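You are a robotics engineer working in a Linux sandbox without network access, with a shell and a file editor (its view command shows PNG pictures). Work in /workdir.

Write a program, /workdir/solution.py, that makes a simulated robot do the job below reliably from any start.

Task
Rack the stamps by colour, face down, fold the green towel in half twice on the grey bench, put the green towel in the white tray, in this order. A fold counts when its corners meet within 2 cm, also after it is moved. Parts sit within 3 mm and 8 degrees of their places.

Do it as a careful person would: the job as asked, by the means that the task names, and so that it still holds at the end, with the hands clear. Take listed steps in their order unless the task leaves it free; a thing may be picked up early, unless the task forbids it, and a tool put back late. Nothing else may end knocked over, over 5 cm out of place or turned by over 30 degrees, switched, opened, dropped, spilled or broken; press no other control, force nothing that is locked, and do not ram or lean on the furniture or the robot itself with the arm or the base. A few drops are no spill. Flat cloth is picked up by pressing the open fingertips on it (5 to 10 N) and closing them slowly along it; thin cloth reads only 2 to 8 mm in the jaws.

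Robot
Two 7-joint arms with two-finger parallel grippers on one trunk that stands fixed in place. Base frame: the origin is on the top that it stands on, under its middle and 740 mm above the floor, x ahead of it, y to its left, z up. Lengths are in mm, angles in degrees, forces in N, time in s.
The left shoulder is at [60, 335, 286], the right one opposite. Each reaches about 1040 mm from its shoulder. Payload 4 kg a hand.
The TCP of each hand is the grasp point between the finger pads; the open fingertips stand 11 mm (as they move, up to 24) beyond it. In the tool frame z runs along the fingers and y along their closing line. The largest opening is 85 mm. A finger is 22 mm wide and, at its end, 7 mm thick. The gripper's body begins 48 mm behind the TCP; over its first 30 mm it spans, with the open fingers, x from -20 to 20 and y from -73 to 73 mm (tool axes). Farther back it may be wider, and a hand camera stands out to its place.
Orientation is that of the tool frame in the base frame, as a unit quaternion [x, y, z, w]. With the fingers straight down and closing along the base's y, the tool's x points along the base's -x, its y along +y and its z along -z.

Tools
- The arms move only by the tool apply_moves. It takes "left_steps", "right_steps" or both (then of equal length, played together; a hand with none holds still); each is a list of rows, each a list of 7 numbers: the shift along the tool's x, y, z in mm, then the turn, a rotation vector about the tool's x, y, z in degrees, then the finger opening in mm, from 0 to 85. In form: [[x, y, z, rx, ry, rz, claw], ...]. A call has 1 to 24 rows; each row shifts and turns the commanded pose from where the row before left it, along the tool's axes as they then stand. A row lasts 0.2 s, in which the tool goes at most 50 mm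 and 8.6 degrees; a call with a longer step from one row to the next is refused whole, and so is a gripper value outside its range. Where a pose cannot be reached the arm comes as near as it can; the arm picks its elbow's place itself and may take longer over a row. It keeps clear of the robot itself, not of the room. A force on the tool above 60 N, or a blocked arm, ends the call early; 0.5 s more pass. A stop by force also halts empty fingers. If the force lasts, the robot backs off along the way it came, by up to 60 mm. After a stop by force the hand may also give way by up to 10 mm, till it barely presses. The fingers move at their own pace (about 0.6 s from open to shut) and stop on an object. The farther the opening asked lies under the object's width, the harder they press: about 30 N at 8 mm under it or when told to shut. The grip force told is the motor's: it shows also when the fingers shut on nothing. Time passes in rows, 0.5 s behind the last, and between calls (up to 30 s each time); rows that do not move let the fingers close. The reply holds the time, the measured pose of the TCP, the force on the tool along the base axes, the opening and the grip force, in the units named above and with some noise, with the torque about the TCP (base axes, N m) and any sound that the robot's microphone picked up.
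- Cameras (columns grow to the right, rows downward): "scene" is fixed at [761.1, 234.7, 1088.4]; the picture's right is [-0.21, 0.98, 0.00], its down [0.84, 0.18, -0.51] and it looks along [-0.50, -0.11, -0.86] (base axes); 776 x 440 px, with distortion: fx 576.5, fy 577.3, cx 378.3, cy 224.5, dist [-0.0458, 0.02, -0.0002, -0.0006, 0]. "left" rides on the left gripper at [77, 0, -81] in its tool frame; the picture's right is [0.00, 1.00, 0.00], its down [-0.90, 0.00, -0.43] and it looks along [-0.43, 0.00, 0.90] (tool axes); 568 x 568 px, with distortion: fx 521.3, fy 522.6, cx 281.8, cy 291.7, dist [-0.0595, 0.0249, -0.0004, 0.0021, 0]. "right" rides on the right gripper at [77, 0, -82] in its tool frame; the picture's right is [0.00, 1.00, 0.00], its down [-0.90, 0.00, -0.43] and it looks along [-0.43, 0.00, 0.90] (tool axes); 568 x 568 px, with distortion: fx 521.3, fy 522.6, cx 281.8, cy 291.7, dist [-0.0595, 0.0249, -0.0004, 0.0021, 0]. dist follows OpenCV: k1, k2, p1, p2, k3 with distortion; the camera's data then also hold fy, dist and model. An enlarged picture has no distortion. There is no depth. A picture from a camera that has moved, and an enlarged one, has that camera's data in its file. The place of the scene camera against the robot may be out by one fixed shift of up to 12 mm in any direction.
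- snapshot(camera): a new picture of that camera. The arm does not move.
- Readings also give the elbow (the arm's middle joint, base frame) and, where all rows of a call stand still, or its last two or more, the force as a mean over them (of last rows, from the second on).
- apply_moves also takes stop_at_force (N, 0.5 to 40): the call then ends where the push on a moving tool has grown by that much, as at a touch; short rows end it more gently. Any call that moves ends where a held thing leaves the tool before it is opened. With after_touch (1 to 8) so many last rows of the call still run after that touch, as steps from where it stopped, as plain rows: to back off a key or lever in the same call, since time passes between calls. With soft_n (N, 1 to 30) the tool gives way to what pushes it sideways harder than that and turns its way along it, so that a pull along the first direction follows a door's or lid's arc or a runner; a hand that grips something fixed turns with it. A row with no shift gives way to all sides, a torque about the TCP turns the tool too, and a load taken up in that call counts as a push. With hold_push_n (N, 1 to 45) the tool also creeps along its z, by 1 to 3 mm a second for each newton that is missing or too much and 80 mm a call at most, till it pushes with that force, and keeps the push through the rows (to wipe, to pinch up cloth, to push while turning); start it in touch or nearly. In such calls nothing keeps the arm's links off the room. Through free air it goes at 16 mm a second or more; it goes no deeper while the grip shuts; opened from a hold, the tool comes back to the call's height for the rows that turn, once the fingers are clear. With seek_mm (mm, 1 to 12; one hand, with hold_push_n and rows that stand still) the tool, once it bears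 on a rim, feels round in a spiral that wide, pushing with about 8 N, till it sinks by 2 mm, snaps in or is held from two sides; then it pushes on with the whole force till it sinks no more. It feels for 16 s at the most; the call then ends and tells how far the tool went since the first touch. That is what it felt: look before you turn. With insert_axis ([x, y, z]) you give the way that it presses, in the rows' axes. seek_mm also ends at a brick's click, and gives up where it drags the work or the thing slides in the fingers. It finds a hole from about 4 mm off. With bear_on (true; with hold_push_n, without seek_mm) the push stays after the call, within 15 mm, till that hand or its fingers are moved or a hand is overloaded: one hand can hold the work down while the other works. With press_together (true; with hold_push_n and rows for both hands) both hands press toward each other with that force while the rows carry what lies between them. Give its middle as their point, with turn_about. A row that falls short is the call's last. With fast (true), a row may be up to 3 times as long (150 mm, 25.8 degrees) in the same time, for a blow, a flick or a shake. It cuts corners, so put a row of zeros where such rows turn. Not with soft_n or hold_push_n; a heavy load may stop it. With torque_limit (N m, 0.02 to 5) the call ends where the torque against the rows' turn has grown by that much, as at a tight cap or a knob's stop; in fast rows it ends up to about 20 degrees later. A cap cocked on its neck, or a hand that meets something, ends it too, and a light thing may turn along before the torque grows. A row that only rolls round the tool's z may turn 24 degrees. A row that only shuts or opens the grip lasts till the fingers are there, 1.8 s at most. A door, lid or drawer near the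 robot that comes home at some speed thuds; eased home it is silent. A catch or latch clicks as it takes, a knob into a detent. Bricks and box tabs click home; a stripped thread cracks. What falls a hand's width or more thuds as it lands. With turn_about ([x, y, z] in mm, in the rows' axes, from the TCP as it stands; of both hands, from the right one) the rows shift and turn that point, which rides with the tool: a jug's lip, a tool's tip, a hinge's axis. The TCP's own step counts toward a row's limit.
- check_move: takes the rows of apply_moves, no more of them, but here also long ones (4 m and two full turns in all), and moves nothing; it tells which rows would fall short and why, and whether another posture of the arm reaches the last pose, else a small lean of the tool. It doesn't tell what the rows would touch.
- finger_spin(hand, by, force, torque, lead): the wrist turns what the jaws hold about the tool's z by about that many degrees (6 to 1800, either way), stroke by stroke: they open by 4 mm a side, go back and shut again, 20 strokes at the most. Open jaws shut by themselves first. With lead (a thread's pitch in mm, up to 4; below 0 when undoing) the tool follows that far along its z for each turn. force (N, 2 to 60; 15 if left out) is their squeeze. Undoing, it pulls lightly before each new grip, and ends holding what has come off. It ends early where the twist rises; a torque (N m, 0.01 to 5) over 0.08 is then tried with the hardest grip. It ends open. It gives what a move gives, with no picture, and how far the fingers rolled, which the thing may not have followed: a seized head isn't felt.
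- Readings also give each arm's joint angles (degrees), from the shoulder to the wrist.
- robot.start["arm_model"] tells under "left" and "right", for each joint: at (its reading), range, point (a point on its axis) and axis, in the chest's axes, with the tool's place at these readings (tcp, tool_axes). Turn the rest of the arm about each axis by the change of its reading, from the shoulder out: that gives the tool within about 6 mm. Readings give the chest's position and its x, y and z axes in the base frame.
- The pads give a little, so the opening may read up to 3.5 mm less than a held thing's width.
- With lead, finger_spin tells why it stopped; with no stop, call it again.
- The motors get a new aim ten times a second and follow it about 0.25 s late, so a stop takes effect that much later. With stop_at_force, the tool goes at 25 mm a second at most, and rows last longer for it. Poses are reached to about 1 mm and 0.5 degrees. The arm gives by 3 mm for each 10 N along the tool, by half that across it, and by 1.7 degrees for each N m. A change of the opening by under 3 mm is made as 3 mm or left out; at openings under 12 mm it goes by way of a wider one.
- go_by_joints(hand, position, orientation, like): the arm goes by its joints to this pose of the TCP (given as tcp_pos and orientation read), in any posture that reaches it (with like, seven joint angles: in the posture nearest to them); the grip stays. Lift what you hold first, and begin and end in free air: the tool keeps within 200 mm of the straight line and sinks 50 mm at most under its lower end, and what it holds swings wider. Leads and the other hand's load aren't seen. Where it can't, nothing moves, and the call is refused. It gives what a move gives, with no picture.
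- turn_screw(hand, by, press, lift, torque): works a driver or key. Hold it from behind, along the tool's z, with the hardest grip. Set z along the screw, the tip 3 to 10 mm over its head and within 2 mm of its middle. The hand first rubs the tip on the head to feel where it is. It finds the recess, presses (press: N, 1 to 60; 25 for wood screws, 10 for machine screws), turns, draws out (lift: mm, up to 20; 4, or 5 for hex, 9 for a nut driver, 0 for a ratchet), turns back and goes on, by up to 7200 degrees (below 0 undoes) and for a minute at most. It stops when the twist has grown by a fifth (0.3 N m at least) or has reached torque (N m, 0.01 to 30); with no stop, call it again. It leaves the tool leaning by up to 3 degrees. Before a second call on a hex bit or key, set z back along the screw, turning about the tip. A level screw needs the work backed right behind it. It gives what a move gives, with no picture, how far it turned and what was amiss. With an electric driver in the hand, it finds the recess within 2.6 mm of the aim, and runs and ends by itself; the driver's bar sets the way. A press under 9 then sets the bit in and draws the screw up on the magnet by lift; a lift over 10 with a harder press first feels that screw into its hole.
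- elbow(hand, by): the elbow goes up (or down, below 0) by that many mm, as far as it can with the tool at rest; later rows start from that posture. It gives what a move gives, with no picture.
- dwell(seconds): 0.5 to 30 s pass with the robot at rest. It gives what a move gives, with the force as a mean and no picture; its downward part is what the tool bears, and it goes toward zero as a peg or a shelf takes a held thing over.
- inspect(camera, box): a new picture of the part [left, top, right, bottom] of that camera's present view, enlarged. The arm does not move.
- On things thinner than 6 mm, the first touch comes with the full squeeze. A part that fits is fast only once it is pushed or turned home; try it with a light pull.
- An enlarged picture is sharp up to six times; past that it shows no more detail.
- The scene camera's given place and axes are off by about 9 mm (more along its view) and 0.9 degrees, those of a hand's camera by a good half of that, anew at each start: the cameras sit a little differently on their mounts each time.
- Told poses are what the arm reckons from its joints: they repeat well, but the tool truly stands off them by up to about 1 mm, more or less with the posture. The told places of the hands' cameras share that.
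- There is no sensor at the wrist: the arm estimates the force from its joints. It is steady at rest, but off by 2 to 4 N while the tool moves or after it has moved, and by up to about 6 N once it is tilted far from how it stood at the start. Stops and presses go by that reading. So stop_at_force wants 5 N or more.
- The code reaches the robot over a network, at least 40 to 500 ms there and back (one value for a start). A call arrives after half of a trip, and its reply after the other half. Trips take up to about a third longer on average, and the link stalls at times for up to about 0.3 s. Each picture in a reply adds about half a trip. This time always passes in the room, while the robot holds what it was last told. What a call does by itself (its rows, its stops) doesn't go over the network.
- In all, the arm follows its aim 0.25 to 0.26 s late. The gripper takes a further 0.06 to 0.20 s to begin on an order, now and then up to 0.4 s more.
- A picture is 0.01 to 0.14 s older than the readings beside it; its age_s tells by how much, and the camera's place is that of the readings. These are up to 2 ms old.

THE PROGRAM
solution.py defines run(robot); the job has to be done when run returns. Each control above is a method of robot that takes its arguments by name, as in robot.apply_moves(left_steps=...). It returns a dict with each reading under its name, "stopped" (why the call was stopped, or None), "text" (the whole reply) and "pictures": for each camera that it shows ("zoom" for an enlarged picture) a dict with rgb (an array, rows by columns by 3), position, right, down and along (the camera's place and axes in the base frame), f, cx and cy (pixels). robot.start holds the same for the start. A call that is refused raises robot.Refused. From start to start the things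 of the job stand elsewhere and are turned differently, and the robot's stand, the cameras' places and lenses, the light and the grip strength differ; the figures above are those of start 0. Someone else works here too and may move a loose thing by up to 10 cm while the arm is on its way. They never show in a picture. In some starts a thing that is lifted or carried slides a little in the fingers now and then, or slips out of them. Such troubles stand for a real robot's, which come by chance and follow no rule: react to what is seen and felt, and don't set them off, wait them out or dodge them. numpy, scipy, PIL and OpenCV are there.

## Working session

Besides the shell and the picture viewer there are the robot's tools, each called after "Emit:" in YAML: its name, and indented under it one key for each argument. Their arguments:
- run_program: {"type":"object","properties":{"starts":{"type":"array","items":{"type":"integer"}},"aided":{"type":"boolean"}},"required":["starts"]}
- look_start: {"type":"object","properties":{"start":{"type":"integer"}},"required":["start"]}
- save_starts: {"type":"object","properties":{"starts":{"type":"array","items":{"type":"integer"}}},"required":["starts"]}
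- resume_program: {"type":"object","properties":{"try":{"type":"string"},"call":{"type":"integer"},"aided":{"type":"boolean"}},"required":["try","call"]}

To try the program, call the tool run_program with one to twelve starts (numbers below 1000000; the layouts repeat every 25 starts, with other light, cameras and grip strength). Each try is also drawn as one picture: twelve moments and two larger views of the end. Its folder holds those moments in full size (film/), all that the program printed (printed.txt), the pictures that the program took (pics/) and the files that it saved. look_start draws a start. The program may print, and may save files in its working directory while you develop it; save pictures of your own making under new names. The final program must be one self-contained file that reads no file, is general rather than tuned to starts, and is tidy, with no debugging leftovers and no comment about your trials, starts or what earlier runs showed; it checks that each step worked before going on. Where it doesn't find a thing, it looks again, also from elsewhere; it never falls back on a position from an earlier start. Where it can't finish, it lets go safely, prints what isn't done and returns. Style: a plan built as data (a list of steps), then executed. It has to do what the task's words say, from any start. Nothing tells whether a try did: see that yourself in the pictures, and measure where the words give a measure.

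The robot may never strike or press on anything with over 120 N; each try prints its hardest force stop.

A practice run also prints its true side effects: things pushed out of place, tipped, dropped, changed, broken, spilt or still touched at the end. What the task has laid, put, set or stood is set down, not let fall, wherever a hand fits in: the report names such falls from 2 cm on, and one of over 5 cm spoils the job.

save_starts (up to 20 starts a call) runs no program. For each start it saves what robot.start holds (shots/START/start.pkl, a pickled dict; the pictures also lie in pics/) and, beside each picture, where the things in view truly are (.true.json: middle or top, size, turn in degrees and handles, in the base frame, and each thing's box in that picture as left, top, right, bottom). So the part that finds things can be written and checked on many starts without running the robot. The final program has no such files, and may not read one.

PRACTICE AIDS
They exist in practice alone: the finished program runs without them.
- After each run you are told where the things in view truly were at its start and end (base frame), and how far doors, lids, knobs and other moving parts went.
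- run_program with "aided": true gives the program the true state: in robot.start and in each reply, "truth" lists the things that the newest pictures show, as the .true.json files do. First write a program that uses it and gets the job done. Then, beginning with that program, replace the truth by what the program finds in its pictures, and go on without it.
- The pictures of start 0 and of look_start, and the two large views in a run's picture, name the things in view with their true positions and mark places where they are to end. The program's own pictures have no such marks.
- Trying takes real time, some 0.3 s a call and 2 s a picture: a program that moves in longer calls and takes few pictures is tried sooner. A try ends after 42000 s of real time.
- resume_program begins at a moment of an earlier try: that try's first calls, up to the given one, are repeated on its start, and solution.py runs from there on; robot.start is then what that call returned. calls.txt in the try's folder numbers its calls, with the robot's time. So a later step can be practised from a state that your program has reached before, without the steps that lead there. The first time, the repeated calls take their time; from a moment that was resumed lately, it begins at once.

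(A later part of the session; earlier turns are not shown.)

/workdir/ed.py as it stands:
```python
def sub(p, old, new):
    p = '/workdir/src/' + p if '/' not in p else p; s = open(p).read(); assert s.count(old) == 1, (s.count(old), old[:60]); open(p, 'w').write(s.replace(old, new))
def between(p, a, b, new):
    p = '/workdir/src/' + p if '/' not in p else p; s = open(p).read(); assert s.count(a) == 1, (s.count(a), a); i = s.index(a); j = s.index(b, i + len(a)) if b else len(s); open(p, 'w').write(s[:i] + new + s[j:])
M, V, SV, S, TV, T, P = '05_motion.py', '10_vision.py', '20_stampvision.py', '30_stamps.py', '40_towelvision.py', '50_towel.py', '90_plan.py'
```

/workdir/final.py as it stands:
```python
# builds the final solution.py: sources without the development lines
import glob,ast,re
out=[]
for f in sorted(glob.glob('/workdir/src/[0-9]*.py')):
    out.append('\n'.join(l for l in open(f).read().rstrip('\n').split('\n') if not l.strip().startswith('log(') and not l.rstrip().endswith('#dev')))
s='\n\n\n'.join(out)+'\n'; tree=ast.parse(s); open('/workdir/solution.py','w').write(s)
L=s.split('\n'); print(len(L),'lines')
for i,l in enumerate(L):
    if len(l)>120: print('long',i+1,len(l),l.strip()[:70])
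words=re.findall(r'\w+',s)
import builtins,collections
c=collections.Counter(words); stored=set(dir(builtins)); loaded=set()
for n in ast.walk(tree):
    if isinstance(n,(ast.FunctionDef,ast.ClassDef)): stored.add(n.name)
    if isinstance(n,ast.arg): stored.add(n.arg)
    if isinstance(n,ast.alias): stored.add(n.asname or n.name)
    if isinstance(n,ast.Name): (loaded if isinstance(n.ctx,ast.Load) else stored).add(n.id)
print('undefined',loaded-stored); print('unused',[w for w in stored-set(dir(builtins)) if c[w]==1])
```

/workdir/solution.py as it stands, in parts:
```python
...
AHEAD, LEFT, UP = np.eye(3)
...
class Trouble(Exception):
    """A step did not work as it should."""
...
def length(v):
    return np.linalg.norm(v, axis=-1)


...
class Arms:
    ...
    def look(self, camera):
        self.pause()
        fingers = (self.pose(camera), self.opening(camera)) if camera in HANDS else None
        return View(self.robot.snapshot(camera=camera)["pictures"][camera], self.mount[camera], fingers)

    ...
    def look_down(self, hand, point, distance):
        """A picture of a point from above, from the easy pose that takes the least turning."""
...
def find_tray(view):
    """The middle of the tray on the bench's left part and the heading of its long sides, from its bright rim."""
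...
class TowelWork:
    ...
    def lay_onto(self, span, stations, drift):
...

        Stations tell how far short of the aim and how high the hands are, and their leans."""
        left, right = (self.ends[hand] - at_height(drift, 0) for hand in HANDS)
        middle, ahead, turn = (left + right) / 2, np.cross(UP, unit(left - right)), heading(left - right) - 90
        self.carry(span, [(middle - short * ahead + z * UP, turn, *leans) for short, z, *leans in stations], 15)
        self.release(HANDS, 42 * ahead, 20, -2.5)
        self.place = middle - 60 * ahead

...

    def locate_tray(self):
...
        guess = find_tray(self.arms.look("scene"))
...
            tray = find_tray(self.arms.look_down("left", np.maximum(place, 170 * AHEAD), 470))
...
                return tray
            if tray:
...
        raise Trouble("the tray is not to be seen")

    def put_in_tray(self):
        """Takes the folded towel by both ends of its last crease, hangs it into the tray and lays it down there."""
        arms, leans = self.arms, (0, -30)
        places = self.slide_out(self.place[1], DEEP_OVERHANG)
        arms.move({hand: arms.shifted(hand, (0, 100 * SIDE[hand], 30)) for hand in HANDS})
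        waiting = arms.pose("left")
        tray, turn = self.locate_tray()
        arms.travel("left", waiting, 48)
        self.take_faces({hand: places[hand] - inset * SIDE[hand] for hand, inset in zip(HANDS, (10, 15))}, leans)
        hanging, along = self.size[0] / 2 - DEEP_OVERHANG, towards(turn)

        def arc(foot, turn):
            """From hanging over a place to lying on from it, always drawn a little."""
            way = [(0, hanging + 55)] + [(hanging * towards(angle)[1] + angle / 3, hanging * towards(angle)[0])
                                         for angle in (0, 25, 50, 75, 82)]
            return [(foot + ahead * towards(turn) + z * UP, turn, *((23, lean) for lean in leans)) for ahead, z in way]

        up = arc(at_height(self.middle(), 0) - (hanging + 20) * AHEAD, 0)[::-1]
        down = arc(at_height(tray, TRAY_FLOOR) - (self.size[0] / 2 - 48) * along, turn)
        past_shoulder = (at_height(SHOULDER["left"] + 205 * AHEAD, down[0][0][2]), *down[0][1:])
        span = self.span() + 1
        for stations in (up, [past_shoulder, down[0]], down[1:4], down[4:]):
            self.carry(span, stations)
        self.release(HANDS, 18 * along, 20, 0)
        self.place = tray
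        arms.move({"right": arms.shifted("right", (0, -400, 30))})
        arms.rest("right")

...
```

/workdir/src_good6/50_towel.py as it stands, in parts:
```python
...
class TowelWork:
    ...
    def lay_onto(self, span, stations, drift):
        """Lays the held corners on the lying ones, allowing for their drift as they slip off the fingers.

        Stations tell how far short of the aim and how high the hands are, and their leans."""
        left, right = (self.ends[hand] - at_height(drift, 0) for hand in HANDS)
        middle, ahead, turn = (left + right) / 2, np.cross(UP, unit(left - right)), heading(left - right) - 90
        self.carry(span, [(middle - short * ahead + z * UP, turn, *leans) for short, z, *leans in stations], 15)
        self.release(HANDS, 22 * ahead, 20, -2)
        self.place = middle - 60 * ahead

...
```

View /workdir/view/a.png

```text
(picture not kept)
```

```bash
cd /workdir && cat > /tmp/e.py <<'EOF'
exec(open('/workdir/ed.py').read())
between(T,"    def locate_tray(self):","    def put_in_tray(self",'''    def locate_tray(self):
        """Glare can hide a part of the rim, so the tray has to be seen twice in about the same place."""
        guess = find_tray(self.arms.look("scene"))
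        sightings = [guess[0]] if guess else []
        for place in sightings + [(x, y, 0) for y in (530, 440, 620) for x in (170, 330, 250)]:
            tray = find_tray(self.arms.look_down("left", np.maximum(place, 170 * AHEAD), 470))
            log("tray", guess, tray)
            if tray and any(length(tray[0] - earlier) < 50 for earlier in sightings):
                return tray
            if tray:
                sightings.append(tray[0])
        raise Trouble("the tray is not to be seen")

''')
sub(T,'''"""Lays the held corners on the lying ones, allowing for their drift as they slip off the fingers.
''','''"""Lays the held corners on the lying ones, allowing for their drift as the leaving fingers stroke them down.
''')
EOF
python3 /tmp/e.py; rm -rf src_good7; cp -r src src_good7; python3 final.py; wc -l solution.py; grep -nE 'log\(|#dev|mark\(|watch\(|truth|open\(' solution.py | head
```

```text
1676 lines
undefined {'further', 'trouble'}
unused []
1675 solution.py
466:    logs = np.log((np.asarray(colour, float) + 10) / (np.asarray(grey) + 10))
551:    colours = np.log(np.median(view.sample(centres[:, None] + arc), 1) + 25)
974:    logs = np.log((cv2.GaussianBlur(view.rgb, (0, 0), 1.0) / grey * np.mean(grey)) + 4).astype(np.float32)
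987:            self.shade[~seen] = np.log(view.sample(self.grid.points).sum(2) + 10)[~seen]
1070:    step = ndimage.gaussian_filter(np.log(view.sample(grid.points) + 10), (1.5, 3, 0), order=(1, 0, 0))
1078:    rim = cv2.morphologyEx(np.log(view.sample(grid.points).min(2) + 10), cv2.MORPH_TOPHAT, np.ones((7, 7)))
```

Emit:
run_program:
  starts: [200,201,202,203,204,205,206,207,208,209,210,211]

```text
start 200: the program ran to its end; ended at 1164 s after 613 calls; force stops 0; side effects: none; picture: runs/062_start200/film.png
truly, at the start (base frame, mm): red clay stamp middle [395.0, -86.0, 25.0], turned 113.0 degrees; orange clay stamp middle [279.0, -161.0, 25.0], turned 35.0 degrees; yellow clay stamp middle [425.0, -265.0, 25.0], turned 19.0 degrees; green clay stamp middle [268.0, -88.0, 25.0], turned 104.0 degrees; blue clay stamp middle [289.0, -46.0, 25.0], turned -169.0 degrees; purple clay stamp middle [270.0, -237.0, 25.0], turned -82.0 degrees; pink clay stamp middle [353.0, -228.0, 25.0], turned -128.0 degrees; white clay stamp middle [188.0, -277.0, 25.0], turned -42.0 degrees; black clay stamp middle [217.0, 8.0, 25.0], turned 40.0 degrees; green towel middle [178.0, 152.0, 19.0], its own corners [[239.0, 262.0, 1.0], [172.0, 189.0, 1.0], [37.0, 133.0, 14.0], [115.0, 54.0, 1.0]], 22% lying open; towel tray top [250.0, 510.0, 4.0], turned 90.0 degrees
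truly, at the end (base frame, mm): red clay stamp middle [96.0, -213.0, 33.0], turned 67.0 degrees; orange clay stamp middle [96.0, -171.0, 33.0], turned 35.0 degrees; yellow clay stamp middle [96.0, -127.0, 33.0], turned 35.0 degrees; green clay stamp middle [141.0, -214.0, 33.0], turned 134.0 degrees; blue clay stamp middle [140.0, -170.0, 33.0], turned -169.0 degrees; purple clay stamp middle [140.0, -125.0, 33.0], turned -82.0 degrees; pink clay stamp middle [185.0, -214.0, 33.0], turned -128.0 degrees; white clay stamp middle [184.0, -170.0, 33.0], turned -42.0 degrees; black clay stamp middle [184.0, -127.0, 33.0], turned 130.0 degrees; green towel middle [259.0, 513.0, 8.0], its own corners [[193.0, 611.0, 12.0], [192.0, 605.0, 8.0], [201.0, 612.0, 5.0], [196.0, 611.0, 13.0]], 27% lying open; grey bench top [100.0, 150.0, 0.0], turned 90.0 degrees; towel tray top [250.0, 510.0, 4.0], turned 90.0 degrees
find the towel's flat side: the towel does not lie flat

start 201: the program ran to its end; ended at 981 s after 600 calls; force stops 0; side effects: none; picture: runs/062_start201/film.png
truly, at the start (base frame, mm): red clay stamp middle [403.0, -48.0, 25.0], turned 134.0 degrees; orange clay stamp middle [259.0, -208.0, 25.0], turned 92.0 degrees; yellow clay stamp middle [366.0, 11.0, 25.0], turned 42.0 degrees; green clay stamp middle [241.0, -1.0, 25.0], turned 2.0 degrees; blue clay stamp middle [218.0, -195.0, 25.0], turned 61.0 degrees; purple clay stamp middle [209.0, -254.0, 25.0], turned -117.0 degrees; pink clay stamp middle [372.0, -186.0, 25.0], turned 98.0 degrees; white clay stamp middle [261.0, -287.0, 25.0], turned -95.0 degrees; black clay stamp middle [304.0, -25.0, 25.0], turned -47.0 degrees; green towel middle [219.0, 165.0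, 16.0], its own corners [[335.0, 195.0, 1.0], [240.0, 190.0, 1.0], [84.0, 241.0, 1.0], [115.0, 91.0, 1.0]], 25% lying open; towel tray top [250.0, 510.0, 4.0], turned 90.0 degrees; white tray middle [250.0, 510.0, 15.0], turned 90.0 degrees
truly, at the end (base frame, mm): red clay stamp middle [96.0, -214.0, 33.0], turned 89.0 degrees; orange clay stamp middle [96.0, -171.0, 33.0], turned 107.0 degrees; yellow clay stamp middle [96.0, -127.0, 33.0], turned 42.0 degrees; green clay stamp middle [140.0, -214.0, 33.0], turned 122.0 degrees; blue clay stamp middle [140.0, -171.0, 33.0], turned 61.0 degrees; purple clay stamp middle [140.0, -126.0, 33.0], turned -132.0 degrees; pink clay stamp middle [184.0, -214.0, 33.0], turned 89.0 degrees; white clay stamp middle [184.0, -171.0, 33.0], turned -80.0 degrees; black clay stamp middle [184.0, -127.0, 33.0], turned -137.0 degrees; green towel middle [255.0, 512.0, 8.0], its own corners [[193.0, 608.0, 5.0], [190.0, 606.0, 14.0], [184.0, 607.0, 8.0], [188.0, 606.0, 6.0]], 26% lying open; grey bench top [100.0, 150.0, 0.0], turned 90.0 degrees; towel tray top [250.0, 510.0, 4.0], turned 90.0 degrees
rack the stamps by colour, face down: the pink stamp does not go into its hole

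start 202: the program ran to its end; ended at 2392 s after 1228 calls; force stops 0; side effects: none; picture: runs/062_start202/film.png
truly, at the start (base frame, mm): red clay stamp middle [369.0, -4.0, 25.0], turned -71.0 degrees; orange clay stamp middle [207.0, -250.0, 25.0], turned -179.0 degrees; yellow clay stamp middle [292.0, -328.0, 25.0], turned 81.0 degrees; green clay stamp middle [294.0, -66.0, 25.0], turned 174.0 degrees; blue clay stamp middle [223.0, -165.0, 25.0], turned 61.0 degrees; purple clay stamp middle [262.0, -270.0, 25.0], turned 137.0 degrees; pink clay stamp middle [315.0, -395.0, 25.0], turned 68.0 degrees; white clay stamp middle [346.0, -260.0, 25.0], turned -18.0 degrees; black clay stamp middle [242.0, -42.0, 25.0], turned -14.0 degrees; green towel middle [132.0, 188.0, 20.0], its own corners [[221.0, 278.0, 1.0], [135.0, 227.0, 1.0], [-5.0, 208.0, 1.0], [129.0, 86.0, 1.0]], 26% lying open; towel tray top [250.0, 510.0, 4.0], turned 90.0 degrees
truly, at the end (base frame, mm): red clay stamp middle [96.0, -215.0, 33.0], turned -131.0 degrees; orange clay stamp middle [97.0, -170.0, 33.0], turned -164.0 degrees; yellow clay stamp middle [95.0, -126.0, 33.0], turned 95.0 degrees; green clay stamp middle [140.0, -213.0, 33.0], turned -81.0 degrees; blue clay stamp middle [140.0, -171.0, 33.0], turned 61.0 degrees; purple clay stamp middle [140.0, -126.0, 33.0], turned 122.0 degrees; pink clay stamp middle [184.0, -215.0, 33.0], turned -53.0 degrees; white clay stamp middle [184.0, -171.0, 33.0], turned -48.0 degrees; black clay stamp middle [185.0, -126.0, 33.0], turned 1.0 degrees; green towel middle [258.0, 514.0, 8.0], its own corners [[190.0, 609.0, 8.0], [185.0, 607.0, 7.0], [195.0, 615.0, 5.0], [197.0, 609.0, 18.0]],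 27% lying open; towel tray top [250.0, 510.0, 4.0], turned 90.0 degrees
take the opposite corner: the right hand has no hold of the towel
lay half of the towel down: a corner of the towel is rolled up
find the towel's flat side: the towel does not lie flat
find the towel's flat side: the towel does not lie flat
take the opposite corner: the towel does not trail out
lay half of the towel down: a corner of the towel is rolled up
lay half of the towel down: the towel's side was not smooth when it was taken
find the towel's flat side: the towel does not lie flat
find the towel's flat side: the towel does not lie flat
take the towel by a short side: the towel's short side does not come free
take the towel by a short side: stopped in row 5 (right hand): the held thing left the tool; the commanded pose is now the measured one

start 203: the program ran to its end; ended at 901 s after 521 calls; force stops 0; side effects: none; picture: runs/062_start203/film.png
truly, at the start (base frame, mm): red clay stamp middle [371.0, -33.0, 25.0], turned -100.0 degrees; orange clay stamp middle [188.0, -269.0, 25.0], turned -143.0 degrees; yellow clay stamp middle [309.0, -105.0, 25.0], turned -117.0 degrees; green clay stamp middle [246.0, 41.0, 25.0], turned -135.0 degrees; blue clay stamp middle [248.0, -110.0, 25.0], turned 21.0 degrees; purple clay stamp middle [346.0, -204.0, 25.0], turned 56.0 degrees; pink clay stamp middle [338.0, -390.0, 25.0], turned 59.0 degrees; white clay stamp middle [240.0, -380.0, 25.0], turned -108.0 degrees; black clay stamp middle [242.0, -228.0, 25.0], turned -169.0 degrees; green towel middle [134.0, 170.0, 21.0], its own corners [[207.0, 275.0, 1.0], [110.0, 201.0, 2.0], [-6.0, 146.0, 15.0], [120.0, 37.0, 1.0]], 25% lying open; towel tray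 top [250.0, 510.0, 4.0], turned 90.0 degrees
truly, at the end (base frame, mm): red clay stamp middle [95.0, -214.0, 33.0], turned -145.0 degrees; orange clay stamp middle [95.0, -170.0, 33.0], turned -128.0 degrees; yellow clay stamp middle [96.0, -126.0, 33.0], turned -140.0 degrees; green clay stamp middle [140.0, -214.0, 33.0], turned -30.0 degrees; blue clay stamp middle [139.0, -170.0, 33.0], turned 36.0 degrees; purple clay stamp middle [140.0, -126.0, 33.0], turned 56.0 degrees; pink clay stamp middle [183.0, -214.0, 33.0], turned -57.0 degrees; white clay stamp middle [183.0, -170.0, 33.0], turned 147.0 degrees; black clay stamp middle [184.0, -125.0, 33.0], turned -169.0 degrees; green towel middle [258.0, 509.0, 8.0], its own corners [[187.0, 602.0, 9.0], [186.0, 595.0, 6.0], [193.0, 607.0, 5.0], [199.0, 610.0, 8.0]], 26% lying open; grey bench top [100.0, 150.0, 0.0], turned 90.0 degrees; towel tray top [250.0, 510.0, 4.0], turned 90.0 degrees

start 204: the program ran to its end; ended at 893 s after 523 calls; force stops 0; side effects: clay towel on the floor; picture: runs/062_start204/film.png
truly, at the start (base frame, mm): red clay stamp middle [376.0, 12.0, 25.0], turned 13.0 degrees; orange clay stamp middle [278.0, -166.0, 25.0], turned 81.0 degrees; yellow clay stamp middle [414.0, -240.0, 25.0], turned -143.0 degrees; green clay stamp middle [301.0, -48.0, 25.0], turned -25.0 degrees; blue clay stamp middle [180.0, -36.0, 25.0], turned -168.0 degrees; purple clay stamp middle [267.0, -259.0, 25.0], turned -41.0 degrees; pink clay stamp middle [355.0, -327.0, 25.0], turned 160.0 degrees; white clay stamp middle [366.0, -237.0, 25.0], turned 83.0 degrees; black clay stamp middle [362.0, -69.0, 25.0], turned 8.0 degrees; green towel middle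 [213.0, 193.0, 18.0], its own corners [[279.0, 290.0, 1.0], [212.0, 219.0, 1.0], [74.0, 160.0, 1.0], [266.0, 92.0, 1.0]], 24% lying open; grey bench top [100.0, 150.0, 0.0], turned 90.0 degrees; towel tray top [250.0, 510.0, 4.0], turned 90.0 degrees
truly, at the end (base frame, mm): red clay stamp middle [96.0, -214.0, 33.0], turned -48.0 degrees; orange clay stamp middle [96.0, -170.0, 33.0], turned 81.0 degrees; yellow clay stamp middle [96.0, -125.0, 33.0], turned -143.0 degrees; green clay stamp middle [141.0, -214.0, 33.0], turned 81.0 degrees; blue clay stamp middle [140.0, -170.0, 33.0], turned -152.0 degrees; purple clay stamp middle [140.0, -126.0, 33.0], turned -56.0 degrees; pink clay stamp middle [185.0, -213.0, 33.0], turned 54.0 degrees; white clay stamp middle [185.0, -170.0, 33.0], turned 98.0 degrees; black clay stamp middle [184.0, -126.0, 33.0], turned 8.0 degrees; green towel middle [459.0, -70.0, -724.0], its own corners [[544.0, -155.0, -739.0], [397.0, -12.0, -739.0], [505.0, -169.0, -738.0], [540.0, -58.0, -739.0]], 23% lying open; grey bench top [100.0, 150.0, 0.0], turned 90.0 degrees; towel tray top [250.0, 510.0, 4.0], turned 90.0 degrees; white tray middle [250.0, 510.0, 15.0], turned 90.0 degrees
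take the towel by a short side: stopped in row 6 (left hand): the held thing left the tool; the commanded pose is now the measured one
take the towel by a corner: the towel is not to be seen
take the towel by a corner: the towel is not to be seen
take the towel by a corner: the towel is not to be seen
take the towel by a corner: the towel is not to be seen
take the towel by a corner: the towel is not to be seen
take the towel by a corner: the towel is not to be seen
take the towel by a corner: the towel is not to be seen
take the towel by a corner: the towel is not to be seen
take the towel by a corner: the towel is not to be seen
take the towel by a corner: the towel is not to be seen
not done: take the towel by a corner
not done: take the opposite corner
not done: take the towel by a short side
not done: spread the towel
not done: find the towel's flat side
not done: take the towel's flat side
not done: lay half of the towel down
not done: fold the towel in half
not done: check the first fold
not done: fold the towel in half again
not done: check the second fold
not done: put the towel in the tray
not done: check the towel in the tray

start 205: the program ran to its end; ended at 1528 s after 784 calls; force stops 0; side effects: none; picture: runs/062_start205/film.png
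truly, at the start (base frame, mm): red clay stamp middle [407.0, -3.0, 25.0], turned 10.0 degrees; orange clay stamp middle [205.0, -285.0, 25.0], turned -101.0 degrees; yellow clay stamp middle [303.0, -49.0, 25.0], turned -159.0 degrees; green clay stamp middle [208.0, -75.0, 25.0], turned -123.0 degrees; blue clay stamp middle [253.0, -256.0, 25.0], turned 63.0 degrees; purple clay stamp middle [272.0, -113.0, 25.0], turned 91.0 degrees; pink clay stamp middle [386.0, -247.0, 25.0], turned 60.0 degrees; white clay stamp middle [287.0, -352.0, 25.0], turned 21.0 degrees; black clay stamp middle [387.0, -99.0, 25.0], turned 131.0 degrees; green towel middle [183.0, 141.0, 22.0], its own corners [[296.0, 192.0, 1.0], [171.0, 183.0, 1.0], [41.0, 182.0, 1.0], [108.0, 52.0, 1.0]], 23% lying open; grey bench top [100.0, 150.0, 0.0], turned 90.0 degrees; towel tray top [250.0, 510.0, 4.0], turned 90.0 degrees
truly, at the end (base frame, mm): red clay stamp middle [97.0, -214.0, 33.0], turned 70.0 degrees; orange clay stamp middle [96.0, -169.0, 33.0], turned -101.0 degrees; yellow clay stamp middle [96.0, -127.0, 33.0], turned -159.0 degrees; green clay stamp middle [139.0, -214.0, 33.0], turned -123.0 degrees; blue clay stamp middle [140.0, -170.0, 33.0], turned 63.0 degrees; purple clay stamp middle [140.0, -126.0, 33.0], turned 76.0 degrees; pink clay stamp middle [184.0, -214.0, 33.0], turned 59.0 degrees; white clay stamp middle [184.0, -171.0, 33.0], turned 36.0 degrees; black clay stamp middle [183.0, -126.0, 33.0], turned 131.0 degrees; green towel middle [257.0, 511.0, 8.0], its own corners [[191.0, 607.0, 8.0], [194.0, 607.0, 5.0], [187.0, 605.0, 6.0], [184.0, 605.0, 8.0]], 27% lying open; grey bench top [100.0, 150.0, 0.0], turned 90.0 degrees; towel tray top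 [250.0, 510.0, 4.0], turned 90.0 degrees
find the towel's flat side: the towel does not lie flat
take the towel by a short side: the towel's short side does not lie free
lay half of the towel down: the towel does not lie down straight

start 206: the program ran to its end; ended at 965 s after 544 calls; force stops 0; side effects: none; picture: runs/062_start206/film.png
truly, at the start (base frame, mm): red clay stamp middle [399.0, -126.0, 25.0], turned 4.0 degrees; orange clay stamp middle [211.0, -328.0, 25.0], turned 97.0 degrees; yellow clay stamp middle [414.0, -191.0, 25.0], turned -132.0 degrees; green clay stamp middle [323.0, -8.0, 25.0], turned 172.0 degrees; blue clay stamp middle [228.0, -150.0, 25.0], turned 124.0 degrees; purple clay stamp middle [245.0, -205.0, 25.0], turned 102.0 degrees; pink clay stamp middle [333.0, -214.0, 25.0], turned 137.0 degrees; white clay stamp middle [242.0, -255.0, 25.0], turned 84.0 degrees; black clay stamp middle [276.0, -149.0, 25.0], turned 72.0 degrees; green towel middle [182.0, 167.0, 20.0], its own corners [[273.0, 261.0, 1.0], [187.0, 207.0, 1.0], [37.0, 146.0, 1.0], [216.0, 10.0, 1.0]], 31% lying open; grey bench top [100.0, 150.0, 0.0], turned 90.0 degrees; towel tray top [250.0, 510.0, 4.0], turned 90.0 degrees
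truly, at the end (base frame, mm): red clay stamp middle [95.0, -214.0, 33.0], turned -26.0 degrees; orange clay stamp middle [96.0, -171.0, 33.0], turned 112.0 degrees; yellow clay stamp middle [96.0, -127.0, 33.0], turned -131.0 degrees; green clay stamp middle [139.0, -214.0, 33.0], turned -166.0 degrees; blue clay stamp middle [140.0, -169.0, 33.0], turned 124.0 degrees; purple clay stamp middle [140.0, -127.0, 33.0], turned 87.0 degrees; pink clay stamp middle [184.0, -214.0, 33.0], turned 122.0 degrees; white clay stamp middle [183.0, -170.0, 33.0], turned 100.0 degrees; black clay stamp middle [184.0, -126.0, 33.0], turned 72.0 degrees; green towel middle [257.0, 511.0, 8.0], its own corners [[186.0, 607.0, 8.0], [185.0, 602.0, 7.0], [191.0, 608.0, 5.0], [202.0, 611.0, 9.0]], 26% lying open; grey bench top [100.0, 150.0, 0.0], turned 90.0 degrees; towel tray top [250.0, 510.0, 4.0], turned 90.0 degrees

start 207: the program ran to its end; ended at 3599 s after 1932 calls; force stops 0; side effects: none; picture: runs/062_start207/film.png
truly, at the start (base frame, mm): red clay stamp middle [385.0, -158.0, 25.0], turned -11.0 degrees; orange clay stamp middle [305.0, -275.0, 25.0], turned 25.0 degrees; yellow clay stamp middle [352.0, -202.0, 25.0], turned 179.0 degrees; green clay stamp middle [277.0, 1.0, 25.0], turned -112.0 degrees; blue clay stamp middle [264.0, -126.0, 25.0], turned -81.0 degrees; purple clay stamp middle [222.0, -287.0, 25.0], turned 157.0 degrees; pink clay stamp middle [432.0, -317.0, 25.0], turned 180.0 degrees; white clay stamp middle [364.0, -313.0, 25.0], turned -45.0 degrees; black clay stamp middle [399.0, -104.0, 25.0], turned 91.0 degrees; green towel middle [218.0, 164.0, 20.0], its own corners [[330.0, 208.0, 1.0],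 [239.0, 188.0, 1.0], [93.0, 228.0, 1.0], [229.0, 60.0, 1.0]], 25% lying open; towel tray top [250.0, 510.0, 4.0], turned 90.0 degrees
truly, at the end (base frame, mm): red clay stamp middle [96.0, -215.0, 33.0], turned -29.0 degrees; orange clay stamp middle [96.0, -169.0, 33.0], turned 39.0 degrees; yellow clay stamp middle [96.0, -125.0, 33.0], turned 180.0 degrees; green clay stamp middle [140.0, -214.0, 33.0], turned -4.0 degrees; blue clay stamp middle [140.0, -169.0, 33.0], turned -74.0 degrees; purple clay stamp middle [141.0, -126.0, 33.0], turned 143.0 degrees; pink clay stamp middle [185.0, -214.0, 33.0], turned 60.0 degrees; white clay stamp middle [184.0, -170.0, 33.0], turned -29.0 degrees; black clay stamp middle [184.0, -125.0, 33.0], turned 91.0 degrees; green towel middle [270.0, 82.0, 6.0], its own corners [[384.0, 197.0, 27.0], [405.0, 2.0, 3.0], [311.0, -76.0, 11.0], [296.0, 193.0, 24.0]], 51% lying open; grey bench top [100.0, 150.0, 0.0], turned 90.0 degrees; towel tray top [250.0, 510.0, 4.0], turned 90.0 degrees; white tray middle [250.0, 510.0, 15.0], turned 90.0 degrees
lay half of the towel down: a corner of the towel is rolled up
take the towel's flat side: the left hand has no hold of the towel
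find the towel's flat side: the towel does not lie flat
find the towel's flat side: the towel does not lie flat
take the opposite corner: stopped in row 7 (right hand): the held thing left the tool; the commanded pose is now the measured one
lay half of the towel down: the towel's side was not smooth when it was taken
lay half of the towel down: a corner of the towel is rolled up
find the towel's flat side: the towel does not lie flat
find the towel's flat side: the towel does not lie flat
find the towel's flat side: the towel does not lie flat
take the towel by a short side: no free corner of the towel is to be seen
take the towel by a short side: no free corner of the towel is to be seen
find the towel's flat side: the towel does not lie flat
take the towel's flat side: the left hand has no hold of the towel
find the towel's flat side: the towel does not lie flat
lay half of the towel down: the towel's side was not smooth when it was taken
lay half of the towel down: the towel's side was not smooth when it was taken
lay half of the towel down: the towel does not lie down straight
find the towel's flat side: the towel does not come smooth
find the towel's flat side: the towel does not lie flat
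find the towel's flat side: the towel does not lie flat
find the towel's flat side: the towel does not lie flat
find the towel's flat side: the towel does not lie flat
not done: find the towel's flat side
not done: take the towel's flat side
not done: lay half of the towel down
not done: fold the towel in half
not done: check the first fold
not done: fold the towel in half again
not done: check the second fold
not done: put the towel in the tray
not done: check the towel in the tray

start 208: the program ran to its end; ended at 1136 s after 609 calls; force stops 0; side effects: none; picture: runs/062_start208/film.png
truly, at the start (base frame, mm): red clay stamp middle [276.0, 44.0, 25.0], turned 140.0 degrees; orange clay stamp middle [145.0, -313.0, 25.0], turned -144.0 degrees; yellow clay stamp middle [377.0, -142.0, 25.0], turned 73.0 degrees; green clay stamp middle [220.0, -27.0, 25.0], turned -33.0 degrees; blue clay stamp middle [235.0, -145.0, 25.0], turned 164.0 degrees; purple clay stamp middle [294.0, -155.0, 25.0], turned 120.0 degrees; pink clay stamp middle [367.0, -224.0, 25.0], turned -127.0 degrees; white clay stamp middle [249.0, -292.0, 25.0], turned 108.0 degrees; black clay stamp middle [221.0, -74.0, 25.0], turned -73.0 degrees; green towel middle [113.0, 172.0, 20.0], its own corners [[229.0, 218.0, 1.0], [136.0, 204.0, 1.0], [-22.0, 244.0, 1.0], [31.0, 55.0, 1.0]], 28% lying open; towel tray top [250.0, 510.0, 4.0], turned 90.0 degrees
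truly, at the end (base frame, mm): red clay stamp middle [96.0, -213.0, 33.0], turned 80.0 degrees; orange clay stamp middle [96.0, -171.0, 33.0], turned -159.0 degrees; yellow clay stamp middle [97.0, -126.0, 33.0], turned 72.0 degrees; green clay stamp middle [141.0, -214.0, 33.0], turned -64.0 degrees; blue clay stamp middle [140.0, -170.0, 33.0], turned 164.0 degrees; purple clay stamp middle [140.0, -126.0, 33.0], turned 121.0 degrees; pink clay stamp middle [184.0, -214.0, 33.0], turned -127.0 degrees; white clay stamp middle [184.0, -170.0, 33.0], turned 93.0 degrees; black clay stamp middle [184.0, -125.0, 33.0], turned -73.0 degrees; green towel middle [257.0, 511.0, 8.0], its own corners [[205.0, 584.0, 21.0], [195.0, 611.0, 5.0], [191.0, 607.0, 6.0], [191.0, 608.0, 7.0]], 27% lying open; grey bench top [100.0, 150.0, 0.0], turned 90.0 degrees; towel tray top [250.0, 510.0, 4.0], turned 90.0 degrees
take the towel by a short side: the towel's short side does not lie free
lay half of the towel down: the towel's side was not smooth when it was taken

start 209: the program ran to its end; ended at 1533 s after 838 calls; force stops 0; side effects: none; picture: runs/062_start209/film.png
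truly, at the start (base frame, mm): red clay stamp middle [332.0, 25.0, 25.0], turned 160.0 degrees; orange clay stamp middle [249.0, -235.0, 25.0], turned -136.0 degrees; yellow clay stamp middle [356.0, -112.0, 25.0], turned -110.0 degrees; green clay stamp middle [218.0, -13.0, 25.0], turned 124.0 degrees; blue clay stamp middle [248.0, -94.0, 25.0], turned 84.0 degrees; purple clay stamp middle [294.0, -176.0, 25.0], turned -26.0 degrees; pink clay stamp middle [411.0, -188.0, 25.0], turned 112.0 degrees; white clay stamp middle [240.0, -182.0, 25.0], turned 115.0 degrees; black clay stamp middle [361.0, 83.0, 25.0], turned 168.0 degrees; green towel middle [166.0, 168.0, 19.0], its own corners [[277.0, 230.0, 1.0], [161.0, 210.0, 2.0], [15.0, 207.0, 1.0], [135.0, 27.0, 1.0]], 35% lying open; grey bench top [100.0, 150.0, 0.0], turned 90.0 degrees; towel tray top [250.0, 510.0, 4.0], turned 90.0 degrees; white tray middle [250.0, 510.0, 15.0], turned 90.0 degrees
truly, at the end (base frame, mm): red clay stamp middle [96.0, -213.0, 33.0], turned 101.0 degrees; orange clay stamp middle [96.0, -170.0, 33.0], turned -136.0 degrees; yellow clay stamp middle [96.0, -126.0, 33.0], turned -109.0 degrees; green clay stamp middle [140.0, -213.0, 33.0], turned -131.0 degrees; blue clay stamp middle [140.0, -169.0, 33.0], turned 100.0 degrees; purple clay stamp middle [141.0, -126.0, 33.0], turned -41.0 degrees; pink clay stamp middle [184.0, -213.0, 33.0], turned 112.0 degrees; white clay stamp middle [184.0, -170.0, 33.0], turned 115.0 degrees; black clay stamp middle [185.0, -126.0, 33.0], turned 167.0 degrees; green towel middle [254.0, 505.0, 9.0], its own corners [[203.0, 615.0, 5.0], [210.0, 613.0, 18.0], [154.0, 569.0, 5.0], [160.0, 565.0, 5.0]], 30% lying open; grey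 bench top [100.0, 150.0, 0.0], turned 90.0 degrees; towel tray top [250.0, 510.0, 4.0], turned 90.0 degrees; white tray middle [250.0, 510.0, 15.0], turned 90.0 degrees
find the towel's flat side: the towel does not lie flat
take the towel by a short side: no free corner of the towel is to be seen
take the opposite corner: the towel does not trail out
take the opposite corner: stopped in row 17 (right hand): the held thing left the tool; the commanded pose is now the measured one
take the opposite corner: the towel's tip is no longer where it was
lay half of the towel down: the towel's side was not smooth when it was taken
check the towel in the tray: the towel's corners no longer meet
check the towel in the tray: the towel's corners no longer meet
check the towel in the tray: the towel's corners no longer meet
not done: check the towel in the tray

start 210: the program ran to its end; ended at 921 s after 465 calls; force stops 0; side effects: none; picture: runs/062_start210/film.png
truly, at the start (base frame, mm): red clay stamp middle [310.0, -48.0, 25.0], turned -168.0 degrees; orange clay stamp middle [193.0, -314.0, 25.0], turned -82.0 degrees; yellow clay stamp middle [378.0, -194.0, 25.0], turned 91.0 degrees; green clay stamp middle [319.0, 44.0, 25.0], turned 88.0 degrees; blue clay stamp middle [249.0, -154.0, 25.0], turned -64.0 degrees; purple clay stamp middle [262.0, -314.0, 25.0], turned -5.0 degrees; pink clay stamp middle [421.0, -192.0, 25.0], turned -44.0 degrees; white clay stamp middle [330.0, -189.0, 25.0], turned 93.0 degrees; black clay stamp middle [388.0, -42.0, 25.0], turned -158.0 degrees; green towel middle [150.0, 173.0, 21.0], its own corners [[242.0, 264.0, 1.0], [156.0, 212.0, 1.0], [1.0, 138.0, 1.0], [200.0, 54.0, 1.0]], 28%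 lying open; grey bench top [100.0, 150.0, 0.0], turned 90.0 degrees; towel tray top [250.0, 510.0, 4.0], turned 90.0 degrees
truly, at the end (base frame, mm): red clay stamp middle [96.0, -214.0, 33.0], turned -48.0 degrees; orange clay stamp middle [96.0, -169.0, 33.0], turned -96.0 degrees; yellow clay stamp middle [96.0, -126.0, 33.0], turned 76.0 degrees; green clay stamp middle [140.0, -214.0, 33.0], turned 103.0 degrees; blue clay stamp middle [140.0, -170.0, 33.0], turned -65.0 degrees; purple clay stamp middle [140.0, -125.0, 33.0], turned -19.0 degrees; pink clay stamp middle [184.0, -215.0, 33.0], turned -44.0 degrees; white clay stamp middle [184.0, -171.0, 33.0], turned 108.0 degrees; black clay stamp middle [184.0, -126.0, 33.0], turned -158.0 degrees; green towel middle [262.0, 511.0, 9.0], its own corners [[191.0, 610.0, 5.0], [204.0, 606.0, 13.0], [201.0, 605.0, 8.0], [182.0, 602.0, 5.0]], 27% lying open; grey bench top [100.0, 150.0, 0.0], turned 90.0 degrees; towel tray top [250.0, 510.0, 4.0], turned 90.0 degrees

start 211: the program ran to its end; ended at 837 s after 486 calls; force stops 0; side effects: none; picture: runs/062_start211/film.png
truly, at the start (base frame, mm): red clay stamp middle [379.0, 21.0, 25.0], turned 39.0 degrees; orange clay stamp middle [219.0, -219.0, 25.0], turned 178.0 degrees; yellow clay stamp middle [418.0, -142.0, 25.0], turned 92.0 degrees; green clay stamp middle [225.0, 56.0, 25.0], turned 176.0 degrees; blue clay stamp middle [243.0, -175.0, 25.0], turned 121.0 degrees; purple clay stamp middle [286.0, -94.0, 25.0], turned 87.0 degrees; pink clay stamp middle [306.0, -179.0, 25.0], turned -109.0 degrees; white clay stamp middle [226.0, -130.0, 25.0], turned -160.0 degrees; black clay stamp middle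 [272.0, -18.0, 25.0], turned 20.0 degrees; green towel middle [122.0, 140.0, 19.0], its own corners [[227.0, 203.0, 1.0], [136.0, 174.0, 1.0], [-5.0, 187.0, 1.0], [126.0, 10.0, 1.0]], 28% lying open; towel tray top [250.0, 510.0, 4.0], turned 90.0 degrees; white tray middle [250.0, 510.0, 15.0], turned 90.0 degrees
truly, at the end (base frame, mm): red clay stamp middle [96.0, -214.0, 33.0], turned -21.0 degrees; orange clay stamp middle [97.0, -170.0, 33.0], turned 163.0 degrees; yellow clay stamp middle [96.0, -126.0, 33.0], turned 92.0 degrees; green clay stamp middle [141.0, -214.0, 33.0], turned -169.0 degrees; blue clay stamp middle [140.0, -171.0, 33.0], turned 136.0 degrees; purple clay stamp middle [141.0, -126.0, 33.0], turned 72.0 degrees; pink clay stamp middle [184.0, -214.0, 33.0], turned -124.0 degrees; white clay stamp middle [184.0, -170.0, 33.0], turned -161.0 degrees; black clay stamp middle [184.0, -126.0, 33.0], turned 20.0 degrees; green towel middle [257.0, 515.0, 8.0], its own corners [[197.0, 615.0, 5.0], [193.0, 612.0, 15.0], [190.0, 611.0, 7.0], [191.0, 610.0, 6.0]], 27% lying open; towel tray top [250.0, 510.0, 4.0], turned 90.0 degrees
```

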